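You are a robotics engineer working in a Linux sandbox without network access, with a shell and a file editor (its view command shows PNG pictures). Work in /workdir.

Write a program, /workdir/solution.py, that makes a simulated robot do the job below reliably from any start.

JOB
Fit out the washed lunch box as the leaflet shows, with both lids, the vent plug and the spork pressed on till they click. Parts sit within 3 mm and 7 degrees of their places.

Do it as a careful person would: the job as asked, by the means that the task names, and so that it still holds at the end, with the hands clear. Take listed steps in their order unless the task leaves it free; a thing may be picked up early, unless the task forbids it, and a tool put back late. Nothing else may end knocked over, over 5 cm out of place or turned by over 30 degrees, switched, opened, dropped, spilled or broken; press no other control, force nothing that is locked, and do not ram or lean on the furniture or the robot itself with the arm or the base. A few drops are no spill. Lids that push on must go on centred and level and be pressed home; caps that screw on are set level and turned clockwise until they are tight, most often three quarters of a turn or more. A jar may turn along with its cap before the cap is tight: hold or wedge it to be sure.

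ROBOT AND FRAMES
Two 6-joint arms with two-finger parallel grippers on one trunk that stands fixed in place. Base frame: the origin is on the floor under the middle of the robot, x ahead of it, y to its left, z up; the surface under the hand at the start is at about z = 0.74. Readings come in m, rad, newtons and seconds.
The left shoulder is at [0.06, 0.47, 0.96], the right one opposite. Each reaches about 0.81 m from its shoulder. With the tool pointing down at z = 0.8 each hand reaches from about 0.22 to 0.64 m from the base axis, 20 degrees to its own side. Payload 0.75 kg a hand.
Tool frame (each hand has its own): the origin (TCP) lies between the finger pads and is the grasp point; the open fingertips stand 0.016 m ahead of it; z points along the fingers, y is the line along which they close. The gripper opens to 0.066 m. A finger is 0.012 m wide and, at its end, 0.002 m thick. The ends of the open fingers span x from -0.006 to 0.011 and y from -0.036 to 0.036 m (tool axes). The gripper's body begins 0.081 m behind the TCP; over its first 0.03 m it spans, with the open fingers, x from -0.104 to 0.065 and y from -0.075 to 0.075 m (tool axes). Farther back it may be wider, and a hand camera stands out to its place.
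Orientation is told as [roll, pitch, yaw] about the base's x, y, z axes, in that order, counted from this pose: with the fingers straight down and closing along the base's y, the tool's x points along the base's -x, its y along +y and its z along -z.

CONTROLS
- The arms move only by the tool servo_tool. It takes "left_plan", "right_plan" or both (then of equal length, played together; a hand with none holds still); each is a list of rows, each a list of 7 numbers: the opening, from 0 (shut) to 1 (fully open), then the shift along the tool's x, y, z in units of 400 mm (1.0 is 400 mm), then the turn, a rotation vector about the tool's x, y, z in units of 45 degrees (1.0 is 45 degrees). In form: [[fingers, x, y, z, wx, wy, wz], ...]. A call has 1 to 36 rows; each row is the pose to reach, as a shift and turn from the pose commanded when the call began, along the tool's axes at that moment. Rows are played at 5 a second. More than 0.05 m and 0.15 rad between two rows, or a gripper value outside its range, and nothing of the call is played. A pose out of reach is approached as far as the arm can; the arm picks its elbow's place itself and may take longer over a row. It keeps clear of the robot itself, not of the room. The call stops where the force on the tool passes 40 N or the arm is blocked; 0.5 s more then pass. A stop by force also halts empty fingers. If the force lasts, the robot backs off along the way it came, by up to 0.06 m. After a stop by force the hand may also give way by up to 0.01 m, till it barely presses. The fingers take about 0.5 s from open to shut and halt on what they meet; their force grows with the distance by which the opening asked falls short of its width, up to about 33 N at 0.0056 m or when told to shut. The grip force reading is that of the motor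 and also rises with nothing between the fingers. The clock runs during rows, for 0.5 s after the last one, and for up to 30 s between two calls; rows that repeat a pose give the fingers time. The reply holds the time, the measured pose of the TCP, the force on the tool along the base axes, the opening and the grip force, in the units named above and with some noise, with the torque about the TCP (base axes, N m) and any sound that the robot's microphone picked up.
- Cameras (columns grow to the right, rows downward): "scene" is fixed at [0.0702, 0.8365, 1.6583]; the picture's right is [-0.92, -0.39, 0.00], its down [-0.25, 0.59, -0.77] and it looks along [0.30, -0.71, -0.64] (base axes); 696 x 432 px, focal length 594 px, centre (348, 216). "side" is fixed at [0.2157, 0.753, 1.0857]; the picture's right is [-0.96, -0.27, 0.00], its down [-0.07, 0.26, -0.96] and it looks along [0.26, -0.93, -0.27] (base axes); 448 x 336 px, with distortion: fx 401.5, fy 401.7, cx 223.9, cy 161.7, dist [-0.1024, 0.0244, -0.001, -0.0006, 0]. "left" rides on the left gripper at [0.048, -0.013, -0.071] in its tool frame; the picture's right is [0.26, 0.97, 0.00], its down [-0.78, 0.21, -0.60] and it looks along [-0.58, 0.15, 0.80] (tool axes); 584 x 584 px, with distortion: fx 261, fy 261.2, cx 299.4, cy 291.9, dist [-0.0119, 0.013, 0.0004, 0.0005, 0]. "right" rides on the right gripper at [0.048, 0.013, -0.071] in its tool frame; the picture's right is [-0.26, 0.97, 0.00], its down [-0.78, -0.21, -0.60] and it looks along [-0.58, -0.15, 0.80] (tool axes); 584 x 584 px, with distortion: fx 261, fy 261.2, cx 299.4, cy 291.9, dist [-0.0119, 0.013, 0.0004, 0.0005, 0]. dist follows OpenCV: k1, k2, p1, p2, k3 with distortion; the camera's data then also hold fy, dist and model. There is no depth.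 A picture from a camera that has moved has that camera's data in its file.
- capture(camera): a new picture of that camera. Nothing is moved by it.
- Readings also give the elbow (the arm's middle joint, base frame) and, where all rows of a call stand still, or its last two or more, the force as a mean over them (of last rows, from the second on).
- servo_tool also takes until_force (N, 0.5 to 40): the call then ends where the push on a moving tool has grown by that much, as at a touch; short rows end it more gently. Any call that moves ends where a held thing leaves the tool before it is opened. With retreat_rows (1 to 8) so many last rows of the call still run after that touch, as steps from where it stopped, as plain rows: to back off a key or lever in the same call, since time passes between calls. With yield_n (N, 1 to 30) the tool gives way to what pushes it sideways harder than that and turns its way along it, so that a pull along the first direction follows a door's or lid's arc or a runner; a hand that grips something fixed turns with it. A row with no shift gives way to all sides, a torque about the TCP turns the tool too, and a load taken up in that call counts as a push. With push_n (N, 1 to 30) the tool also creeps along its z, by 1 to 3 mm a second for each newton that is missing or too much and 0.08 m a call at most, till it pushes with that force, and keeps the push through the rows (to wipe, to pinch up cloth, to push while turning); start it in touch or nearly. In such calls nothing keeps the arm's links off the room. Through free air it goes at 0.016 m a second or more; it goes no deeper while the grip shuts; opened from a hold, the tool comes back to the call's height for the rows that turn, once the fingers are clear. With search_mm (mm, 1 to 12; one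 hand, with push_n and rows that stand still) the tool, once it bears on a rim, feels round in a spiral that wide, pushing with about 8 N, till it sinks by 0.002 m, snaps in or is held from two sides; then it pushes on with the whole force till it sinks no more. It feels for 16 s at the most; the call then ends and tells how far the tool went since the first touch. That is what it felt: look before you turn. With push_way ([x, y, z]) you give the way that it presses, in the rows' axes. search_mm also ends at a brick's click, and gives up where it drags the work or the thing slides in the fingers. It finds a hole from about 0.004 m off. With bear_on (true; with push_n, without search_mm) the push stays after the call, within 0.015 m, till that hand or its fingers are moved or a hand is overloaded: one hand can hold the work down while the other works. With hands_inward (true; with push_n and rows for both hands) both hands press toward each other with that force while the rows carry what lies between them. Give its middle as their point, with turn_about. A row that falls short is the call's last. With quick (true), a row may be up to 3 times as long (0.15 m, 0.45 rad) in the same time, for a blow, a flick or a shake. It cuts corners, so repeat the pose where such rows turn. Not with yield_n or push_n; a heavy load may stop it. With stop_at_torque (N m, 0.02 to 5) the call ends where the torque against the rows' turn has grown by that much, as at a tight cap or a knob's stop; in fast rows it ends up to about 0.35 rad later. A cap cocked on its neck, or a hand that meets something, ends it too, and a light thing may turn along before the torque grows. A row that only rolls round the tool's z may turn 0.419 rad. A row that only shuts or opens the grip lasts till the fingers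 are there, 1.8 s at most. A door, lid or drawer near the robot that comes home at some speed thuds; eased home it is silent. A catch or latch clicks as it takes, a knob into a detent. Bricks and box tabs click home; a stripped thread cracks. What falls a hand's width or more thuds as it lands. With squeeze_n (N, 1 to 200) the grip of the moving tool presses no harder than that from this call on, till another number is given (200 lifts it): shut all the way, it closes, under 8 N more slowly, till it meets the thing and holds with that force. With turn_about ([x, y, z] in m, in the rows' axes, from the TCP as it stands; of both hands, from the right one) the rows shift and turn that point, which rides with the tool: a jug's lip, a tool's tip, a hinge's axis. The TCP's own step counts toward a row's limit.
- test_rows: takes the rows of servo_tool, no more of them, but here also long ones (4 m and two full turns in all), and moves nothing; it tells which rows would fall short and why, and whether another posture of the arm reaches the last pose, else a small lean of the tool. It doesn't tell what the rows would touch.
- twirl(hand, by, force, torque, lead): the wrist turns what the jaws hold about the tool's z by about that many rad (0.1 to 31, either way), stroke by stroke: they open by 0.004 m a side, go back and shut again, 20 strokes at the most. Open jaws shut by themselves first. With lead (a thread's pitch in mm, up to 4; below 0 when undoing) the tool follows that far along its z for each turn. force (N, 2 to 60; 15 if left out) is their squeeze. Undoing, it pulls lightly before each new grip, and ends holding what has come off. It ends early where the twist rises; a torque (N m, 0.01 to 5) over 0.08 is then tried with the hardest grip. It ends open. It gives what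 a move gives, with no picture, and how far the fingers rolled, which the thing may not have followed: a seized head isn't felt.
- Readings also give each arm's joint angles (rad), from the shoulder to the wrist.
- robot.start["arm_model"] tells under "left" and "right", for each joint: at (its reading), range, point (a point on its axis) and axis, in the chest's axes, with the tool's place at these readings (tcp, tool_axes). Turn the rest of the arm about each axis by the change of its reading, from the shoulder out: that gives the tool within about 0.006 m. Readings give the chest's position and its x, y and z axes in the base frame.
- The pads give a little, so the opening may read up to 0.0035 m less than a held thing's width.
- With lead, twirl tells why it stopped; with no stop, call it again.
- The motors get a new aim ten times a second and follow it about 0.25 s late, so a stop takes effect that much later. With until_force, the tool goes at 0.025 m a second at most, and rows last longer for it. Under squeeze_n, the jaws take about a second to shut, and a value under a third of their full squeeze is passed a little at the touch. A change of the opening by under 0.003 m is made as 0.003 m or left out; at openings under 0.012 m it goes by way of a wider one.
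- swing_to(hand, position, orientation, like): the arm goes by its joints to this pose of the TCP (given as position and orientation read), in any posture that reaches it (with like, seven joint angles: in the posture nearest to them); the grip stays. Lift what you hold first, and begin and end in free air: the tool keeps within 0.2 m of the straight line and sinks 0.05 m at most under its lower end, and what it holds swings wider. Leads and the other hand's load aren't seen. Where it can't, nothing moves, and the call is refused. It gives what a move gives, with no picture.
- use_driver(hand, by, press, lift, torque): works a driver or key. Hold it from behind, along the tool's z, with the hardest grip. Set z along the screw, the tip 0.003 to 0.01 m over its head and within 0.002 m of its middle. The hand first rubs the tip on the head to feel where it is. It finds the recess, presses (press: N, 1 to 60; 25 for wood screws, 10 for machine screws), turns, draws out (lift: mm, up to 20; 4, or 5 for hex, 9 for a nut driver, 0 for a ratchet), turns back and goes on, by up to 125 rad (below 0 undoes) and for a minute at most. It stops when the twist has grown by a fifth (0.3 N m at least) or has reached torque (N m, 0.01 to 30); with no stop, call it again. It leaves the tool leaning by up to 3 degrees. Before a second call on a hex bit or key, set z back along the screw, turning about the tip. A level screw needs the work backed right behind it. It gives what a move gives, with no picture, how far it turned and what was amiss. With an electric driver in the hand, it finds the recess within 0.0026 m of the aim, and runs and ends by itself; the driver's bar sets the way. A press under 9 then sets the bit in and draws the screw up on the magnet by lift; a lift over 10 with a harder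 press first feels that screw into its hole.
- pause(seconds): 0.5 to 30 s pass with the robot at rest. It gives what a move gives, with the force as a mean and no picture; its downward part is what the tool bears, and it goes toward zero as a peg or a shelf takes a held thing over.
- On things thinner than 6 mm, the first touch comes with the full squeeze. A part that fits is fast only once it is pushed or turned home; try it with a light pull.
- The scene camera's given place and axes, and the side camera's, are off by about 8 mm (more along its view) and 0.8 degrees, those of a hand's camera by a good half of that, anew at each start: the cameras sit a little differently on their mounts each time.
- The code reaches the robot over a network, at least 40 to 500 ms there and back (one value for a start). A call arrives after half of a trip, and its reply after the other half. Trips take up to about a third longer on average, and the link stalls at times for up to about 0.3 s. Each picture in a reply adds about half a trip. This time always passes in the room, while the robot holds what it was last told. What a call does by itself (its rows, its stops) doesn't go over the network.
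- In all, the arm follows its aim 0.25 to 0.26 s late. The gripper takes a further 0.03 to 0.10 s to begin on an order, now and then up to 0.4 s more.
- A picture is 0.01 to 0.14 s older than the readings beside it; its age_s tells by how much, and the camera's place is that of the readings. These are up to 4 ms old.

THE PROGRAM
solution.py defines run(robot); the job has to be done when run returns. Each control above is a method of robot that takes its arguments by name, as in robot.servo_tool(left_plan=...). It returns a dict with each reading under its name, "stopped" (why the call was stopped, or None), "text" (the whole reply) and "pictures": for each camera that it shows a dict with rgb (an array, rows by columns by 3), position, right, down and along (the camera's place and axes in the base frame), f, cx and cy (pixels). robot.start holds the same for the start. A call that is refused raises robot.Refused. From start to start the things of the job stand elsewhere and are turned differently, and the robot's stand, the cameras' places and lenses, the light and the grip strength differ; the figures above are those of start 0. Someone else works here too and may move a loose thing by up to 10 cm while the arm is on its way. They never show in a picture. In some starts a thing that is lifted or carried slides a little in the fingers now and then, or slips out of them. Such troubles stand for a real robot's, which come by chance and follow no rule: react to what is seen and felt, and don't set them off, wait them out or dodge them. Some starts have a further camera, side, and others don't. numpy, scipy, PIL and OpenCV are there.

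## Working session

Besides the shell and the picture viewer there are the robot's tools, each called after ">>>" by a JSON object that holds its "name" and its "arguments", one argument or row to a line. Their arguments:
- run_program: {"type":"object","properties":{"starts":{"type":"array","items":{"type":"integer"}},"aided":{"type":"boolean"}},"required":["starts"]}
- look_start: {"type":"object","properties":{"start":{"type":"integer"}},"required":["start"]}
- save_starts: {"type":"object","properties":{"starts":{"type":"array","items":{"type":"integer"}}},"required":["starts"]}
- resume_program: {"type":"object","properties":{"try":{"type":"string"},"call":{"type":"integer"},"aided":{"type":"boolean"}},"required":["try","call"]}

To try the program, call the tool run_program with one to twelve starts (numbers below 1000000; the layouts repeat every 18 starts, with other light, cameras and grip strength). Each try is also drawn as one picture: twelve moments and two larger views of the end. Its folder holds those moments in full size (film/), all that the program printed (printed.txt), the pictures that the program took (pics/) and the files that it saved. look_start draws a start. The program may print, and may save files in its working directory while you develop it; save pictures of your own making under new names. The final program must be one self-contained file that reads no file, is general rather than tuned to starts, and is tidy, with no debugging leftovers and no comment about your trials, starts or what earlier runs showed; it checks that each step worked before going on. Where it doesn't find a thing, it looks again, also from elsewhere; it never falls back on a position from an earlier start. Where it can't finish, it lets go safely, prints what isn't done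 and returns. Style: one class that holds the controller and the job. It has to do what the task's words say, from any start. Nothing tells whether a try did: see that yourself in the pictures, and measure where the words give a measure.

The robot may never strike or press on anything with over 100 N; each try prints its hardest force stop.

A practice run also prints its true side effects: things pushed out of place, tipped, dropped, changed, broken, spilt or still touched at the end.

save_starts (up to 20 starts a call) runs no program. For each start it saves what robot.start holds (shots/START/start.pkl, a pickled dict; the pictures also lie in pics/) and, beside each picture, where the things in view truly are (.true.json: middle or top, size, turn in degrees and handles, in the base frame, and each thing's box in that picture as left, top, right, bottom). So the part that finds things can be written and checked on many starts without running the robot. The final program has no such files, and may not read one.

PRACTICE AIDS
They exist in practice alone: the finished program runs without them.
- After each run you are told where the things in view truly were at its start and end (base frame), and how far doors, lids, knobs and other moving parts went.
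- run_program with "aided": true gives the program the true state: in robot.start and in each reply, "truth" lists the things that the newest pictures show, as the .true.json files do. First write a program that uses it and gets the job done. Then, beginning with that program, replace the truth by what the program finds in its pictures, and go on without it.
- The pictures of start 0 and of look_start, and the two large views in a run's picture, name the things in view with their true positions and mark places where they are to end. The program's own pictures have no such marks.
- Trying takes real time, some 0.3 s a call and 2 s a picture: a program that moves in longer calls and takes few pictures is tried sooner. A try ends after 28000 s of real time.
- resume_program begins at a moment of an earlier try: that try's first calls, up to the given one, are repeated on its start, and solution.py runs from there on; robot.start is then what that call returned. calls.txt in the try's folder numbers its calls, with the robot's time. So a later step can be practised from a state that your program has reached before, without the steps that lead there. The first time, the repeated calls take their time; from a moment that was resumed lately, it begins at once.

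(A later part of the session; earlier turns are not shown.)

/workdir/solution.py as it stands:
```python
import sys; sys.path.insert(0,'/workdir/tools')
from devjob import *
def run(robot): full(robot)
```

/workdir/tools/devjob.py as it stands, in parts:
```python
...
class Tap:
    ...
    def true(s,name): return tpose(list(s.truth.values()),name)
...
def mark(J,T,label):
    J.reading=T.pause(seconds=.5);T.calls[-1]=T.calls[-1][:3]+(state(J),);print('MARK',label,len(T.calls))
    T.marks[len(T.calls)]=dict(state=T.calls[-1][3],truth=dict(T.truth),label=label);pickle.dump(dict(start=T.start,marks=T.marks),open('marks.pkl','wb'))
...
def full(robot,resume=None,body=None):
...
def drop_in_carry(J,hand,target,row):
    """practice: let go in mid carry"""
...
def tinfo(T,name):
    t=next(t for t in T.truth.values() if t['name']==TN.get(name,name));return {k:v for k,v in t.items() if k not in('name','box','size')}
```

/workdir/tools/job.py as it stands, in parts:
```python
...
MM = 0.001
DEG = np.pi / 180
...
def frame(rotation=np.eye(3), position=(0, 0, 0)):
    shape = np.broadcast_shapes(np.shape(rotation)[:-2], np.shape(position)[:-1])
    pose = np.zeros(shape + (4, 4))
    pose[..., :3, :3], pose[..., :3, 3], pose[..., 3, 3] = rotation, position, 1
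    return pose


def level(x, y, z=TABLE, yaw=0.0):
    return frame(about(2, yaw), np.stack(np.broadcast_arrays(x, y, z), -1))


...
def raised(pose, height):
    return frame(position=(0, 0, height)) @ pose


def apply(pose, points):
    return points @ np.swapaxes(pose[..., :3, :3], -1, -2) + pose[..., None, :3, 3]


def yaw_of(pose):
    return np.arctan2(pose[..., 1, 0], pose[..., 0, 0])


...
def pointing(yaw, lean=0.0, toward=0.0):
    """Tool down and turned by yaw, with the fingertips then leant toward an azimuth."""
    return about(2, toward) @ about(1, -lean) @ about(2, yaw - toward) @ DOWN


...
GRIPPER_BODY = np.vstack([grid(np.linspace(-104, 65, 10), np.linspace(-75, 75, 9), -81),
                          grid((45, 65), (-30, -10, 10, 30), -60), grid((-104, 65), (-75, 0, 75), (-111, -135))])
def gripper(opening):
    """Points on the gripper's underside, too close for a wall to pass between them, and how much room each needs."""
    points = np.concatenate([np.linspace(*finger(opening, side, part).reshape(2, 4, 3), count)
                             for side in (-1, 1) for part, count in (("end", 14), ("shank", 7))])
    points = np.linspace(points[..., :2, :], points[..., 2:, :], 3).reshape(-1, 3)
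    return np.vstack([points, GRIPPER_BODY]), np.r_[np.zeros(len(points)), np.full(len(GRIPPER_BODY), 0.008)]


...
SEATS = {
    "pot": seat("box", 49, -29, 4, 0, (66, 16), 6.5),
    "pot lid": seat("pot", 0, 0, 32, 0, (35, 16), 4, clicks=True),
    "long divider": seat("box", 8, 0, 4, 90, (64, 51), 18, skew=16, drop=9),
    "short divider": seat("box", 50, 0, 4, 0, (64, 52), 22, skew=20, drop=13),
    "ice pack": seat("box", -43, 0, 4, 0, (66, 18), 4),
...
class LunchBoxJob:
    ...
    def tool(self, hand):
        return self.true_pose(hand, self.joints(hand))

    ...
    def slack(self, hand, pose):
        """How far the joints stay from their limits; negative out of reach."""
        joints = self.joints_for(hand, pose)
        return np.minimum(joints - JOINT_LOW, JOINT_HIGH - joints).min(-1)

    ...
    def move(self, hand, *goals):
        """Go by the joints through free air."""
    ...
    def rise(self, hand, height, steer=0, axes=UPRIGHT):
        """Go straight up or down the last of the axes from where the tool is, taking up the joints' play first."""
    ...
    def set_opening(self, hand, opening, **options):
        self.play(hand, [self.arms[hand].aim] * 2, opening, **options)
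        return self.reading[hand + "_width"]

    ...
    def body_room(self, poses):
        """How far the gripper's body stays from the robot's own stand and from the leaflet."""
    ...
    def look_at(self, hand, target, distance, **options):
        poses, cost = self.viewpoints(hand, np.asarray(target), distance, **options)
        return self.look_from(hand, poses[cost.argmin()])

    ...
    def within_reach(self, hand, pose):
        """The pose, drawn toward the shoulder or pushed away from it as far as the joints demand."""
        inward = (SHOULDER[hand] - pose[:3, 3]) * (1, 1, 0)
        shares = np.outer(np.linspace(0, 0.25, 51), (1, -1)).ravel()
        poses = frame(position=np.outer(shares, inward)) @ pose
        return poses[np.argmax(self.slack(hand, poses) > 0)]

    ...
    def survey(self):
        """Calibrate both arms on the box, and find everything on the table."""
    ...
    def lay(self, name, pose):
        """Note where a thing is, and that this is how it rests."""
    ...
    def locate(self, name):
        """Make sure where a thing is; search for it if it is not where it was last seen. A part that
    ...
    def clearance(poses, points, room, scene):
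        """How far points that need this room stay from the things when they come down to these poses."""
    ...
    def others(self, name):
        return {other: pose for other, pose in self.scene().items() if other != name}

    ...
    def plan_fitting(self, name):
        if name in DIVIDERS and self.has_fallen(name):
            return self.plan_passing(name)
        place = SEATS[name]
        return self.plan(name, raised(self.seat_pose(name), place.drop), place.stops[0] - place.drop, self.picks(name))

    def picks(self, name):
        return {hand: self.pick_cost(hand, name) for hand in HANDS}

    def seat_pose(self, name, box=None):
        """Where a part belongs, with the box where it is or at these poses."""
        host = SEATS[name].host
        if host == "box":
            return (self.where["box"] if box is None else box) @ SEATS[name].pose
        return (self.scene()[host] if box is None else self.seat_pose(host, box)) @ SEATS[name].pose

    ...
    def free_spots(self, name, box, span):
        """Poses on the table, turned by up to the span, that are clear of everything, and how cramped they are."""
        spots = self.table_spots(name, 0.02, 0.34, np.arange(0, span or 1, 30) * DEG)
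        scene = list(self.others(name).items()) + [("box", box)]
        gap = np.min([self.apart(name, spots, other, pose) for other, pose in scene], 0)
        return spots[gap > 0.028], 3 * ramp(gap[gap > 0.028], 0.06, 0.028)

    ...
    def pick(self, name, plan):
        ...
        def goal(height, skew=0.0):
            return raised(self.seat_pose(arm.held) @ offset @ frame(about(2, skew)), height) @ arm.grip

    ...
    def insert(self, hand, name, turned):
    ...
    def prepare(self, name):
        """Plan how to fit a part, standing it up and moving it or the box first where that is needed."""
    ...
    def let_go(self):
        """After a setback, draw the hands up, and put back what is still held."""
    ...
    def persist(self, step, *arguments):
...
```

```bash
cd /workdir/tools; cat > stub_ice.py <<'E'
import sys; sys.path.insert(0,'/workdir/tools')
from devjob import *
def tumble(J,hand,rng,low=55,high=85):
    """practice: let go of the held thing with the tool leaning far over"""
    arm=J.arms[hand];name=arm.held
    spots,cost=J.free_spots(name,J.where['box'],360)
    for _ in range(4000):
        k=rng.integers(len(spots));tool=frame(pointing(rng.uniform(-np.pi,np.pi),rng.uniform(low,high)*DEG,rng.uniform(-np.pi,np.pi)),spots[k,:3,3]+(0,0,.15))
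        mid=frame(pointing(yaw_of(tool[:,1:])-np.pi/2),tool[:3,3]+(0,0,.03))
        if tool[0,3]>.33 and abs(tool[1,3])<.28 and J.slack(hand,tool)>.1 and J.body_room(tool)>.03 and J.clearance(tool[None],*gripper(.06),J.others(name))[0]>.02 and apply(tool,GRIPPER_BODY)[:,1].max()<.37: break
    else: raise RuntimeError('no tumble')
    J.move(hand,raised(arm.goal,.93-arm.goal[2,3]) if J.slack(hand,raised(arm.goal,.93-arm.goal[2,3]))>0 else J.within_reach(hand,raised(arm.goal,.9-arm.goal[2,3])),J.within_reach(hand,raised(tool,.05)),tool)
    try: J.set_opening(hand,.066)
    except RuntimeError: pass
    J.rise(hand,.05);arm.goal=J.tool(hand);J.set_opening(hand,0);print('DROPPED',name,'tumbling');raise RuntimeError('dropped on purpose')
def drops(J,T,n,modes,rng):
    for mode in modes:
        try:
            if n in J.fitted: J.lay(n,J.where['box']@J.fitted.pop(n));J.done.remove(n)
            J.mishaps=[];J.locate(n);picks=J.picks(n)
            plan=J.plan_fitting(n)
            if not plan: print('no plan',n);plan=J.prepare(n)
            J.pick(n,plan)
            if mode=='t': tumble(J,plan.hand,rng)
            else:
                tgt=raised(J.seat_pose(n)@level(*rng.uniform(-.03,.03,2),0,rng.uniform(-.7,.7)),.06)
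                drop_in_carry(J,plan.hand,tgt@plan.turn,rng.uniform(.75,.99))
        except RuntimeError as e: print('trouble:',e)
        J.let_go();J.look_at(plan.hand,J.where[n][:3,3],.3)
        t=tinfo(T,n);where=(inv(T.true('box'))@T.true(n))[:2,3]/MM
        print('FELL',n,t,where);mark(J,T,'dropped '+n);c=len(T.calls)
        try: J.persist(J.fit_part,n);ok='done'
        except RuntimeError as e: ok='FAILED'
        print('RESULT',n,mode,'call',c,'tilt',t['tilt'],'z',t['foot_top_z'],'at',where.round(),ok,'tilt',tinfo(T,n)['tilt'],'calls',len(T.calls)-c)
        if ok!='done': return False
    return True
def body(J,T):
    J.survey();J.persist(J.arrange)
    for n in list(SEATS)[:4]: J.persist(J.fit_part,n)
    mark(J,T,'short divider')
    rng=np.random.default_rng(int(abs(T.start['left_position'][0])*1e6))
    drops(J,T,'ice pack',rng.permutation(list('ctctt')),rng)
def run(robot): full(robot,None,body)
E
cp stub_ice.py ../solution.py; grep -n "not to be found" job.py | cut -c1-150
```

```text
1102:            raise RuntimeError("the box is not to be found")
1309:        raise RuntimeError(f"the {name} is not to be found")
2138:                if "is not to be found" in str(setback): raise  #dev
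```

>>> {"name": "run_program", "arguments": {
  "starts": [0,1,2,3,4,5,6,7],
  "aided": true
}}

```text
start 0: the program ran to its end; ended at 750 s after 417 calls; force stops 0; side effects: none; picture: runs/085_start0/film.png
truly, at the start (base frame, m): lunch box middle [0.516, -0.016, 0.77], turned 173.0 degrees; dressing pot middle [0.368, 0.209, 0.76], turned 2.0 degrees; long divider middle [0.586, 0.152, 0.774], turned -70.0 degrees; short divider middle [0.547, 0.138, 0.774], turned -70.0 degrees; ice pack middle [0.449, 0.242, 0.751], turned -24.0 degrees; dressing pot lid middle [0.331, 0.022, 0.746], turned 104.0 degrees; lunch box lid middle [0.523, -0.385, 0.757], turned 26.0 degrees; vent plug middle [0.507, -0.121, 0.75], turned -131.0 degrees; spork middle [0.313, -0.211, 0.757], turned -102.0 degrees; spork rest middle [0.314, -0.206, 0.746], turned -102.0 degrees; peg rack middle [0.568, 0.145, 0.755], turned -70.0 degrees
truly, at the end (base frame, m): lunch box middle [0.331, 0.019, 0.77], turned 90.0 degrees; dressing pot middle [0.36, 0.068, 0.764], turned 48.0 degrees; long divider middle [0.331, 0.03, 0.768], turned 180.0 degrees; short divider middle [0.331, 0.069, 0.768], turned -90.0 degrees; ice pack middle [0.332, -0.023, 0.755], turned 90.0 degrees; dressing pot lid middle [0.36, 0.068, 0.782], turned 148.0 degrees; lunch box lid middle [0.523, -0.385, 0.757], turned 26.0 degrees; vent plug middle [0.507, -0.121, 0.75], turned -131.0 degrees; spork middle [0.313, -0.211, 0.757], turned -102.0 degrees; spork rest middle [0.314, -0.206, 0.746], turned -102.0 degrees; juice jug middle [0.37, 0.557, 0.774], turned -90.0 degrees; peg rack middle [0.569, 0.146, 0.755], turned -70.0 degrees; dust cover middle [0.545, 0.575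, 0.778], turned -90.0 degrees; juicer motor base middle [0.48, 0.775, 0.779], turned -90.0 degrees
Traceback (most recent call last):

start 1: the program ran to its end; ended at 817 s after 524 calls; force stops 0; side effects: none; picture: runs/085_start1/film.png
truly, at the start (base frame, m): lunch box middle [0.531, -0.097, 0.77], turned -76.0 degrees; dressing pot middle [0.363, -0.132, 0.76], turned -135.0 degrees; long divider middle [0.57, 0.095, 0.774], turned -105.0 degrees; short divider middle [0.53, 0.105, 0.774], turned -105.0 degrees; ice pack middle [0.355, -0.043, 0.751], turned 121.0 degrees; dressing pot lid middle [0.527, 0.257, 0.746], turned 102.0 degrees; lunch box lid middle [0.518, -0.295, 0.757], turned -6.0 degrees; vent plug middle [0.454, 0.041, 0.75], turned -40.0 degrees; spork middle [0.344, -0.299, 0.757], turned -59.0 degrees; spork rest middle [0.341, -0.295, 0.746], turned -59.0 degrees; peg rack middle [0.551, 0.1, 0.755], turned -105.0 degrees; leaflet middle [0.764, -0.143, 0.873], turned -88.0 degrees
truly, at the end (base frame, m): lunch box middle [0.332, 0.011, 0.77], turned 89.0 degrees; dressing pot middle [0.363, 0.06, 0.764], turned -2.0 degrees; long divider middle [0.333, 0.022, 0.768], turned 179.0 degrees; short divider middle [0.334, 0.061, 0.768], turned -91.0 degrees; ice pack middle [0.332, -0.031, 0.755], turned 89.0 degrees; dressing pot lid middle [0.363, 0.06, 0.782], turned 107.0 degrees; lunch box lid middle [0.518, -0.295, 0.757], turned -6.0 degrees; vent plug middle [0.454, 0.041, 0.75], turned -40.0 degrees; spork middle [0.344, -0.299, 0.757], turned -59.0 degrees; spork rest middle [0.341, -0.295, 0.746], turned -59.0 degrees; juice jug middle [0.37, 0.506, 0.774], turned -90.0 degrees; peg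 rack middle [0.523, 0.113, 0.755], turned -83.0 degrees; dust cover middle [0.545, 0.525, 0.778], turned -90.0 degrees; juicer motor base middle [0.48, 0.725, 0.779], turned -90.0 degrees; leaflet middle [0.764, -0.143, 0.873], turned -88.0 degrees
Traceback (most recent call last):

start 2: the program ran to its end; ended at 752 s after 567 calls; force stops 0; side effects: none; picture: runs/085_start2/film.png
truly, at the start (base frame, m): lunch box middle [0.607, -0.106, 0.77], turned -121.0 degrees; dressing pot middle [0.376, -0.021, 0.76], turned -137.0 degrees; long divider middle [0.631, 0.086, 0.774], turned -87.0 degrees; short divider middle [0.59, 0.084, 0.774], turned -87.0 degrees; ice pack middle [0.574, 0.25, 0.751], turned -72.0 degrees; dressing pot lid middle [0.398, -0.104, 0.746], turned -46.0 degrees; lunch box lid middle [0.582, -0.369, 0.757], turned -178.0 degrees; vent plug middle [0.406, 0.086, 0.75], turned 156.0 degrees; spork middle [0.427, -0.27, 0.757], turned -71.0 degrees; spork rest middle [0.425, -0.265, 0.746], turned -71.0 degrees
truly, at the end (base frame, m): lunch box middle [0.408, -0.022, 0.77], turned 178.0 degrees; dressing pot middle [0.36, 0.009, 0.764], turned -116.0 degrees; long divider middle [0.396, -0.021, 0.768], turned -92.0 degrees; short divider middle [0.358, -0.02, 0.768], turned -2.0 degrees; ice pack middle [0.449, -0.023, 0.755], turned -2.0 degrees; dressing pot lid middle [0.36, 0.009, 0.782], turned -9.0 degrees; lunch box lid middle [0.582, -0.369, 0.757], turned -178.0 degrees; vent plug middle [0.463, 0.079, 0.75], turned -11.0 degrees; spork middle [0.427, -0.27, 0.757], turned -71.0 degrees; peg rack middle [0.571, 0.081, 0.755], turned -72.0 degrees; juice jug middle [0.42, 0.557, 0.774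], turned -90.0 degrees; spork rest middle [0.425, -0.265, 0.746], turned -71.0 degrees; dust cover middle [0.595, 0.575, 0.778], turned -90.0 degrees; leaflet middle [0.841, -0.109, 0.873], turned -83.0 degrees; juicer motor base middle [0.53, 0.775, 0.779], turned -90.0 degrees
Setback: the ice pack slipped out of the fingers
Traceback (most recent call last):

start 3: the program ran to its end; ended at 1258 s after 902 calls; force stops 0; side effects: none; picture: runs/085_start3/film.png
truly, at the start (base frame, m): lunch box middle [0.454, -0.036, 0.77], turned -108.0 degrees; dressing pot middle [0.373, 0.369, 0.76], turned -39.0 degrees; long divider middle [0.552, 0.197, 0.774], turned -103.0 degrees; short divider middle [0.512, 0.206, 0.774], turned -103.0 degrees; ice pack middle [0.33, 0.14, 0.751], turned 114.0 degrees; dressing pot lid middle [0.605, 0.077, 0.746], turned -67.0 degrees; lunch box lid middle [0.557, -0.306, 0.757], turned -60.0 degrees; vent plug middle [0.621, -0.026, 0.75], turned 4.0 degrees; spork middle [0.319, -0.212, 0.757], turned -106.0 degrees; spork rest middle [0.32, -0.207, 0.746], turned -106.0 degrees; peg rack middle [0.533, 0.201, 0.755], turned -103.0 degrees
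truly, at the end (base frame, m): lunch box middle [0.381, -0.029, 0.77], turned 75.0 degrees; dressing pot middle [0.421, 0.011, 0.764], turned -24.0 degrees; long divider middle [0.384, -0.019, 0.768], turned 165.0 degrees; short divider middle [0.394, 0.019, 0.768], turned 76.0 degrees; ice pack middle [0.37, -0.07, 0.755], turned 75.0 degrees; dressing pot lid middle [0.421, 0.011, 0.782], turned -29.0 degrees; lunch box lid middle [0.557, -0.306, 0.757], turned -60.0 degrees; vent plug middle [0.621, -0.026, 0.75], turned 4.0 degrees; spork middle [0.319, -0.212, 0.757], turned -106.0 degrees; spork rest middle [0.32, -0.207, 0.746], turned -106.0 degrees; juice jug middle [0.37, 0.556, 0.774], turned -90.0 degrees; peg rack middle [0.532, 0.202, 0.755], turned -104.0 degrees; dust cover middle [0.545, 0.575, 0.778], turned -90.0 degrees; leaflet middle [0.792, -0.072, 0.873], turned -87.0 degrees
Setback: the ice pack does not lie as expected
Setback: the ice pack does not lie as expected
Setback: the ice pack does not lie as expected
Setback: the ice pack does not lie as expected
Setback: the ice pack does not lie as expected
Setback: the ice pack does not lie as expected

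start 4: the program ran to its end; ended at 880 s after 630 calls; force stops 0; side effects: none; picture: runs/085_start4/film.png
truly, at the start (base frame, m): lunch box middle [0.463, -0.058, 0.77], turned -36.0 degrees; dressing pot middle [0.452, 0.288, 0.76], turned -3.0 degrees; long divider middle [0.556, 0.185, 0.774], turned -83.0 degrees; short divider middle [0.516, 0.18, 0.774], turned -83.0 degrees; ice pack middle [0.316, 0.262, 0.751], turned 156.0 degrees; dressing pot lid middle [0.359, 0.153, 0.746], turned 75.0 degrees; lunch box lid middle [0.644, -0.345, 0.757], turned 79.0 degrees; vent plug middle [0.293, -0.068, 0.75], turned -57.0 degrees; spork middle [0.43, -0.305, 0.757], turned -65.0 degrees; spork rest middle [0.428, -0.3, 0.746], turned -65.0 degrees; peg rack middle [0.537, 0.183, 0.755], turned -83.0 degrees
truly, at the end (base frame, m): lunch box middle [0.354, 0.01, 0.77], turned 4.0 degrees; dressing pot middle [0.404, -0.016, 0.764], turned -60.0 degrees; long divider middle [0.365, 0.01, 0.768], turned 94.0 degrees; short divider middle [0.403, 0.012, 0.768], turned 4.0 degrees; ice pack middle [0.311, 0.008, 0.755], turned -176.0 degrees; dressing pot lid middle [0.404, -0.016, 0.782], turned 52.0 degrees; lunch box lid middle [0.644, -0.345, 0.757], turned 79.0 degrees; vent plug middle [0.293, -0.068, 0.75], turned -57.0 degrees; spork middle [0.43, -0.305, 0.757], turned -65.0 degrees; juice jug middle [0.37, 0.556, 0.774], turned -90.0 degrees; spork rest middle [0.428, -0.3, 0.746], turned -65.0 degrees; dust cover middle [0.545, 0.575, 0.778], turned -90.0 degrees; peg rack middle [0.538, 0.183, 0.755], turned -82.0 degrees; juicer motor base middle [0.48, 0.775, 0.779], turned -90.0 degrees; leaflet middle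 [0.781, 0.025, 0.873], turned -97.0 degrees
Setback: the ice pack does not go into its place
Traceback (most recent call last):

start 5: the program ran to its end; ended at 661 s after 415 calls; force stops 0; side effects: none; picture: runs/085_start5/film.png
truly, at the start (base frame, m): lunch box middle [0.506, -0.043, 0.77], turned -94.0 degrees; dressing pot middle [0.424, 0.132, 0.76], turned 146.0 degrees; long divider middle [0.531, 0.154, 0.774], turned -89.0 degrees; short divider middle [0.49, 0.154, 0.774], turned -89.0 degrees; ice pack middle [0.521, 0.329, 0.751], turned -55.0 degrees; dressing pot lid middle [0.355, -0.103, 0.746], turned 53.0 degrees; lunch box lid middle [0.503, -0.267, 0.757], turned -102.0 degrees; vent plug middle [0.406, 0.023, 0.75], turned -69.0 degrees; spork middle [0.363, -0.227, 0.757], turned -72.0 degrees; peg rack middle [0.512, 0.154, 0.755], turned -89.0 degrees; spork rest middle [0.361, -0.222, 0.746], turned -72.0 degrees; leaflet middle [0.728, -0.001, 0.873], turned -96.0 degrees; juice jug middle [0.37, 0.556, 0.774], turned -90.0 degrees
truly, at the end (base frame, m): lunch box middle [0.361, 0.027, 0.77], turned 0.0 degrees; dressing pot middle [0.411, -0.002, 0.764], turned 114.0 degrees; long divider middle [0.373, 0.028, 0.768], turned 90.0 degrees; short divider middle [0.411, 0.028, 0.768], turned 0.0 degrees; ice pack middle [0.352, 0.029, 0.771], turned -180.0 degrees; dressing pot lid middle [0.411, -0.002, 0.782], turned 74.0 degrees; lunch box lid middle [0.503, -0.267, 0.757], turned -102.0 degrees; vent plug middle [0.33, 0.146, 0.75], turned -135.0 degrees; spork middle [0.363, -0.227, 0.757], turned -72.0 degrees; peg rack middle [0.511, 0.154, 0.755], turned -90.0 degrees; spork rest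 middle [0.361, -0.222, 0.746], turned -72.0 degrees; leaflet middle [0.728, -0.001, 0.873], turned -96.0 degrees
Setback: the plug slipped out of the fingers
Setback: the ice pack is out of reach
Setback: the ice pack is out of reach
Setback: the ice pack is out of reach
Setback: the ice pack is out of reach
Setback: the ice pack is out of reach
Setback: the ice pack is out of reach
Setback: the ice pack is out of reach

start 6: the program ran to its end; ended at 698 s after 490 calls; force stops 0; side effects: none; picture: runs/085_start6/film.png
truly, at the start (base frame, m): lunch box middle [0.543, -0.138, 0.77], turned -93.0 degrees; dressing pot middle [0.378, -0.136, 0.76], turned -16.0 degrees; long divider middle [0.471, 0.063, 0.774], turned -77.0 degrees; short divider middle [0.431, 0.054, 0.774], turned -77.0 degrees; ice pack middle [0.499, 0.191, 0.751], turned -76.0 degrees; dressing pot lid middle [0.34, 0.125, 0.746], turned 79.0 degrees; lunch box lid middle [0.503, -0.37, 0.757], turned -64.0 degrees; vent plug middle [0.278, -0.292, 0.75], turned -103.0 degrees; spork middle [0.364, -0.382, 0.757], turned -94.0 degrees; peg rack middle [0.452, 0.058, 0.755], turned -77.0 degrees; spork rest middle [0.364, -0.377, 0.746], turned -94.0 degrees
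truly, at the end (base frame, m): lunch box middle [0.328, -0.034, 0.77], turned 88.0 degrees; dressing pot middle [0.358, 0.013, 0.764], turned 146.0 degrees; long divider middle [0.328, -0.023, 0.768], turned 178.0 degrees; short divider middle [0.329, 0.016, 0.768], turned -92.0 degrees; ice pack middle [0.327, -0.076, 0.755], turned -92.0 degrees; dressing pot lid middle [0.358, 0.013, 0.782], turned 142.0 degrees; lunch box lid middle [0.503, -0.37, 0.757], turned -64.0 degrees; vent plug middle [0.278, -0.292, 0.75], turned -103.0 degrees; spork middle [0.364, -0.382, 0.757], turned -94.0 degrees; peg rack middle [0.453, 0.058, 0.755], turned -77.0 degrees; juice jug middle [0.368, 0.454, 0.774], turned -89.0 degrees; spork rest middle [0.364, -0.377, 0.746], turned -94.0 degrees; dust cover middle [0.545, 0.475, 0.778], turned -90.0 degrees; juicer motor base middle [0.48, 0.675, 0.779], turned -90.0 degrees; leaflet middle [0.783, -0.199, 0.873], turned -85.0 degrees
Traceback (most recent call last):

start 7: the program ran to its end; ended at 1023 s after 576 calls; force stops 0; side effects: none; picture: runs/085_start7/film.png
truly, at the start (base frame, m): lunch box middle [0.449, -0.064, 0.77], turned -154.0 degrees; dressing pot middle [0.414, 0.33, 0.76], turned -147.0 degrees; long divider middle [0.622, 0.126, 0.774], turned -82.0 degrees; short divider middle [0.582, 0.121, 0.774], turned -82.0 degrees; ice pack middle [0.383, 0.158, 0.751], turned -148.0 degrees; dressing pot lid middle [0.605, 0.001, 0.746], turned -23.0 degrees; lunch box lid middle [0.537, -0.305, 0.757], turned -38.0 degrees; vent plug middle [0.401, 0.074, 0.75], turned -95.0 degrees; spork middle [0.343, -0.31, 0.757], turned -95.0 degrees; spork rest middle [0.343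, -0.305, 0.746], turned -95.0 degrees; peg rack middle [0.603, 0.124, 0.755], turned -82.0 degrees
truly, at the end (base frame, m): lunch box middle [0.353, -0.021, 0.77], turned 180.0 degrees; dressing pot middle [0.304, 0.008, 0.764], turned 153.0 degrees; long divider middle [0.342, -0.022, 0.768], turned -90.0 degrees; short divider middle [0.304, -0.021, 0.768], turned -1.0 degrees; ice pack middle [0.393, -0.01, 0.776], turned 65.0 degrees; dressing pot lid middle [0.304, 0.008, 0.782], turned 48.0 degrees; lunch box lid middle [0.537, -0.305, 0.757], turned -38.0 degrees; vent plug middle [0.401, 0.074, 0.75], turned -95.0 degrees; spork middle [0.343, -0.31, 0.757], turned -95.0 degrees; peg rack middle [0.576, 0.123, 0.755], turned -61.0 degrees; juice jug middle [0.37, 0.557, 0.774], turned -90.0 degrees; spork rest middle [0.343, -0.305, 0.746], turned -95.0 degrees; dust cover middle [0.545, 0.575, 0.778], turned -90.0 degrees; leaflet middle [0.785, -0.102, 0.873], turned -86.0 degrees
Setback: the fingers do not get down beside the pot lid
Setback: the ice pack cannot be cleared away
Setback: the ice pack cannot be cleared away
Setback: the ice pack cannot be cleared away
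Setback: the ice pack cannot be cleared away
Setback: the ice pack cannot be cleared away
Setback: the ice pack cannot be cleared away
Setback: the ice pack cannot be cleared away
```

```bash
cd /workdir/runs; for d in 085_*; do echo == $d; grep "^RESULT\|^trouble\|^no plan" $d/full.txt | cut -c1-160; grep -A30 "^Traceback" $d/full.txt | tail -5 | cut -c1-170; done
```

```text
== 085_start0
trouble: the ice pack does not lie as expected
RESULT ice pack t call 361 tilt 0 z [0.74, 0.762] at [ 253. -202.] done tilt 0 calls 48
no plan ice pack
trouble: the ice pack cannot be cleared away
    ~~~~~^^^^^^^^^^^^^^^^^^^^^^^^^^^^^^^^^^^^^^^^^^^^^^^^^^^
  File "solution.py", line 29, in drops
    J.let_go();J.look_at(plan.hand,J.where[n][:3,3],.3)
                         ^^^^^^^^^
AttributeError: 'NoneType' object has no attribute 'hand'
== 085_start1
trouble: dropped on purpose
RESULT ice pack t call 371 tilt 180 z [0.74, 0.762] at [252.  59.] done tilt 0 calls 133
no plan ice pack
trouble: the ice pack cannot be cleared away
    ~~~~~^^^^^^^^^^^^^^^^^^^^^^^^^^^^^^^^^^^^^^^^^^^^^^^^^^^
  File "solution.py", line 29, in drops
    J.let_go();J.look_at(plan.hand,J.where[n][:3,3],.3)
                         ^^^^^^^^^
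AttributeError: 'NoneType' object has no attribute 'hand'
== 085_start2
trouble: dropped on purpose
RESULT ice pack t call 416 tilt 90 z [0.74, 0.782] at [  30. -121.] done tilt 0 calls 127
no plan ice pack
trouble: the ice pack cannot be cleared away
    ~~~~~^^^^^^^^^^^^^^^^^^^^^^^^^^^^^^^^^^^^^^^^^^^^^^^^^^^
  File "solution.py", line 29, in drops
    J.let_go();J.look_at(plan.hand,J.where[n][:3,3],.3)
                         ^^^^^^^^^
AttributeError: 'NoneType' object has no attribute 'hand'
== 085_start3
trouble: dropped on purpose
RESULT ice pack t call 345 tilt 0 z [0.74, 0.762] at [-12. 117.] done tilt 0 calls 55
no plan ice pack
trouble: the ice pack does not lie as expected
RESULT ice pack c call 444 tilt 0 z [0.744, 0.766] at [-42.  -1.] done tilt 0 calls 56
no plan ice pack
trouble: the ice pack does not lie as expected
RESULT ice pack t call 546 tilt 0 z [0.744, 0.766] at [-42.  -1.] done tilt 0 calls 154
no plan ice pack
trouble: the ice pack does not lie as expected
RESULT ice pack t call 744 tilt 0 z [0.744, 0.766] at [-42.  -0.] done tilt 0 calls 105
no plan ice pack
trouble: the ice pack does not lie as expected
RESULT ice pack c call 892 tilt 0 z [0.744, 0.766] at [-42.   0.] done tilt 0 calls 10
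== 085_start4
trouble: dropped on purpose
RESULT ice pack t call 302 tilt 0 z [0.74, 0.762] at [  16. -167.] done tilt 0 calls 298
no plan ice pack
trouble: the box slipped out of the fingers
    ~~~~~^^^^^^^^^^^^^^^^^^^^^^^^^^^^^^^^^^^^^^^^^^^^^^^^^^^
  File "solution.py", line 29, in drops
    J.let_go();J.look_at(plan.hand,J.where[n][:3,3],.3)
                         ^^^^^^^^^
AttributeError: 'NoneType' object has no attribute 'hand'
== 085_start5
trouble: dropped on purpose
RESULT ice pack c call 329 tilt 76 z [0.747, 0.794] at [-9.  2.] FAILED tilt 76 calls 86
== 085_start6
trouble: dropped on purpose
RESULT ice pack t call 346 tilt 180 z [0.74, 0.762] at [187. -17.] done tilt 0 calls 124
no plan ice pack
trouble: the ice pack cannot be cleared away
    ~~~~~^^^^^^^^^^^^^^^^^^^^^^^^^^^^^^^^^^^^^^^^^^^^^^^^^^^
  File "solution.py", line 29, in drops
    J.let_go();J.look_at(plan.hand,J.where[n][:3,3],.3)
                         ^^^^^^^^^
AttributeError: 'NoneType' object has no attribute 'hand'
== 085_start7
trouble: dropped on purpose
RESULT ice pack c call 433 tilt 146 z [0.744, 0.808] at [-40. -11.] FAILED tilt 146 calls 143
```

```bash
cd /workdir; ls; ls tools | tail -60; ls runs | tail -20; cat solution.py | head -80
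```

```text
pics
runs
shots
solution.py
src
src_ctx10
src_ctx11
src_ctx12
src_ctx13
src_ctx14
src_ctx15
src_ctx16
src_ctx8
src_ctx9
start0
tools
view
show.py
showh.py
showlog.py
slips.py
slips2.py
st1.py
st2.py
stub.py
stub_div.py
stub_drag.py
stub_drop.py
stub_fix.py
stub_ice.py
stub_low.py
stub_res.py
stub_views.py
t1.py
t10.py
t11.py
t12.py
t13.py
t14.py
t15.py
t16.py
t17.py
t18.py
t19.py
t2.py
t20.py
t3.py
t30.py
t31.py
t32.py
t33.py
t34.py
t35.py
t36.py
t37.py
t38.py
t4.py
t5.py
t6.py
t7.py
t8.py
t9.py
te1.py
te2.py
te3.py
te4.py
te5.py
te6.py
unused.py
v1.py
v2.py
v3.py
v4.py
v5.py
v6.py
v7.py
vis.py
083_start123
083_start124
083_start125
083_start126
083_start127
083_start128
083_start129
083_start130
083_start131
083_start132
084_start124
084_start129
085_start0
085_start1
085_start2
085_start3
085_start4
085_start5
085_start6
085_start7
import sys; sys.path.insert(0,'/workdir/tools')
from devjob import *
def tumble(J,hand,rng,low=55,high=85):
    """practice: let go of the held thing with the tool leaning far over"""
    arm=J.arms[hand];name=arm.held
    spots,cost=J.free_spots(name,J.where['box'],360)
    for _ in range(4000):
        k=rng.integers(len(spots));tool=frame(pointing(rng.uniform(-np.pi,np.pi),rng.uniform(low,high)*DEG,rng.uniform(-np.pi,np.pi)),spots[k,:3,3]+(0,0,.15))
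        mid=frame(pointing(yaw_of(tool[:,1:])-np.pi/2),tool[:3,3]+(0,0,.03))
        if tool[0,3]>.33 and abs(tool[1,3])<.28 and J.slack(hand,tool)>.1 and J.body_room(tool)>.03 and J.clearance(tool[None],*gripper(.06),J.others(name))[0]>.02 and apply(tool,GRIPPER_BODY)[:,1].max()<.37: break
    else: raise RuntimeError('no tumble')
    J.move(hand,raised(arm.goal,.93-arm.goal[2,3]) if J.slack(hand,raised(arm.goal,.93-arm.goal[2,3]))>0 else J.within_reach(hand,raised(arm.goal,.9-arm.goal[2,3])),J.within_reach(hand,raised(tool,.05)),tool)
    try: J.set_opening(hand,.066)
    except RuntimeError: pass
    J.rise(hand,.05);arm.goal=J.tool(hand);J.set_opening(hand,0);print('DROPPED',name,'tumbling');raise RuntimeError('dropped on purpose')
def drops(J,T,n,modes,rng):
    for mode in modes:
        try:
            if n in J.fitted: J.lay(n,J.where['box']@J.fitted.pop(n));J.done.remove(n)
            J.mishaps=[];J.locate(n);picks=J.picks(n)
            plan=J.plan_fitting(n)
            if not plan: print('no plan',n);plan=J.prepare(n)
            J.pick(n,plan)
            if mode=='t': tumble(J,plan.hand,rng)
            else:
                tgt=raised(J.seat_pose(n)@level(*rng.uniform(-.03,.03,2),0,rng.uniform(-.7,.7)),.06)
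                drop_in_carry(J,plan.hand,tgt@plan.turn,rng.uniform(.75,.99))
        except RuntimeError as e: print('trouble:',e)
        J.let_go();J.look_at(plan.hand,J.where[n][:3,3],.3)
        t=tinfo(T,n);where=(inv(T.true('box'))@T.true(n))[:2,3]/MM
        print('FELL',n,t,where);mark(J,T,'dropped '+n);c=len(T.calls)
        try: J.persist(J.fit_part,n);ok='done'
        except RuntimeError as e: ok='FAILED'
        print('RESULT',n,mode,'call',c,'tilt',t['tilt'],'z',t['foot_top_z'],'at',where.round(),ok,'tilt',tinfo(T,n)['tilt'],'calls',len(T.calls)-c)
        if ok!='done': return False
    return True
def body(J,T):
    J.survey();J.persist(J.arrange)
    for n in list(SEATS)[:4]: J.persist(J.fit_part,n)
    mark(J,T,'short divider')
    rng=np.random.default_rng(int(abs(T.start['left_position'][0])*1e6))
    drops(J,T,'ice pack',rng.permutation(list('ctctt')),rng)
def run(robot): full(robot,None,body)
```

```bash
cd /workdir; wc src/*; cat src/g_job.py
```

```text
   233   1334   9770 src/a_head.py
    38    528   2740 src/b2_const.py
   149   1249   8595 src/b_shapes.py
   515   3521  30600 src/c_core.py
   374   2492  21400 src/d_survey.py
   301   2171  19024 src/e_plan.py
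   405   2650  23539 src/f_hand.py
   149    653   6589 src/g_job.py
  2164  14598 122257 total

    # ------------------------------------------------------------ the job

    def bring_rack_in_reach(self):
        """Draw the rack nearer if its dividers are hard to get at; tells whether it was moved."""
        tows = 0
        while tows < 2 and "rack" in self.where and self.rack_cost(np.eye(4)) >= 5:
            for name in ("rack", *self.racked()):
                self.locate(name)
            self.rack_home = self.where["rack"] if self.rack_home is None else self.rack_home
            plan = self.plan_towing()
            if not plan:
                break
            self.tow(plan)
            tows += 1
        return tows > 0

    def put_aside(self, name, box):
        """Take a part to a spot that is handy for going on with it, and clear of the box's place;
        tells whether there was a way to."""
        spot, plan = (self.righting_place if self.has_fallen(name) else self.resting_place)(name, box)
        if plan:
            self.note("===== aside", name, plan.hand, plan.cost, spot[:3, 3], lean_of(spot) / DEG, lean_of(plan.grip) / DEG)  #dev
            self.shift(name, spot, plan)
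        return plan is not None

    def arrange(self):
        """Bring the rack and the box to where the arms can work with them; tells whether anything was moved."""
        towed = self.bring_rack_in_reach()
        place, in_the_way = self.work_place()
        if place is None:
            return towed
        for name in in_the_way:
            self.locate(name)
            if not self.put_aside(name, place):
                raise RuntimeError(f"the {name} cannot be cleared away")
        self.locate("box")
        plan = self.plan("box", place, LIFT, self.picks("box"))
        if not plan:
            raise RuntimeError("the box is out of reach")
        self.shift("box", place, plan)
        return True

    def prepare(self, name):
        """Plan how to fit a part, standing it up and moving it or the box first where that is needed."""
        moved = False
        for _ in range(6):
            unfit = self.has_fallen(name) and name not in DIVIDERS
            plan = None if unfit else self.plan_fitting(name)
            handy = name in SMALL_PARTS and not moved
            if plan and (plan.cost < 6 or not handy):
                return plan
            if (handy or self.has_fallen(name)) and self.put_aside(name, self.where["box"]):
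                moved = not unfit
            elif plan:
                return plan
            elif self.arrange():
                moved = False
            else:
                break
        raise RuntimeError(f"the {name} is out of reach")

    def sits(self, name):
        return name in self.clicked if SEATS[name].clicks else self.is_near_seat(name, 2.5 * MM, 2.5 * MM, 5 * DEG)

    def has_entered(self, name):
        return name in PRESSING and self.is_near_seat(name, 3.5 * MM, SEATS[name].within + 2 * MM, 10 * DEG)

    def fit_part(self, name):
        """Put a part in, press it home where that is needed, and see that it sits. One that does not
        yield to pressing is taken out and put in anew."""
        if name not in self.fitted:
            self.locate(name)
            if self.sits(name) or self.has_entered(name) and not (self.pushes[name] > 1 and self.plan_fitting(name)):
                self.fitted[name] = inv(self.where["box"]) @ self.where.pop(name)
        if name not in self.fitted:
            plan = self.prepare(name)
            self.note("=====", name, plan.hand, plan.cost, np.degrees(np.arcsin(plan.grip[2, 0])))  #dev
            self.pick(name, plan)
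            if self.has_fallen(name):
                self.pass_on(name, plan)
            self.insert(next(hand for hand in HANDS if self.arms[hand].held), name, plan.turn)
        for pushes in range(3):
            if not (self.measure(name) or self.measure(name, np.pi) or name in self.clicked):
                self.shaken.add(name)
                break
            if self.sits(name):
                self.fitted[name] = inv(self.where["box"]) @ self.seat_pose(name)
                self.done.append(name)
                return
            if pushes == 2 or not self.has_entered(name):
                break
            self.push_home(name)
        self.lay(name, self.where["box"] @ self.fitted.pop(name))
        raise RuntimeError(f"the {name} does not sit in its place")

    def let_go(self):
        """After a setback, draw the hands up, and put back what is still held."""
        for hand, arm in self.arms.items():
            if arm.held and not self.holds(hand):
                name, arm.held = arm.held, None
                self.shaken.add(name)
                self.lay(name, flatten(self.tool(hand) @ inv(arm.grip), TABLE))
            if not arm.held:
                self.set_opening(hand, min(self.reading[hand + "_width"] + 0.01, FULL_OPENING))
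            if self.tool(hand)[2, 3] < SAFE_HEIGHT - 0.04:
                self.rise(hand, 0.04)
                arm.goal = self.tool(hand)
            if arm.held:
                self.carry(hand, arm.source)
                self.set_down(hand, arm.source)

    def persist(self, step, *arguments):
        for attempt in range(7):
            try:
                if attempt:
                    self.let_go()
                    self.locate(self.beacon())
                return step(*arguments)
            except (RuntimeError, self.robot.Refused) as setback:
                print(f"Setback: {setback}")
                self.mishaps += [arm.goal for arm in self.arms.values()]
                if "is not to be found" in str(setback): raise  #dev
        raise RuntimeError("too many setbacks")

    def run(self):
        try:
            self.survey()
            self.stage("survey")  #dev
            self.persist(self.arrange)
            self.stage("arrange")  #dev
            for name in SEATS:
                self.persist(self.fit_part, name)
                self.stage(name)  #dev
            print("The lunch box is fitted out.")
        except (RuntimeError, self.robot.Refused) as trouble:
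            print(f"Given up, {trouble}. Not done:", ", ".join(name for name in SEATS if name not in self.done))
        self.withdraw()

    def withdraw(self):
        """Get both hands empty and clear of the table."""
        for _ in range(3):
            try:
                self.let_go()
                for hand in HANDS:
                    self.transfer(hand, PARKED[hand])
                return
            except (RuntimeError, self.robot.Refused) as setback:
                print(f"Setback: {setback}")
```

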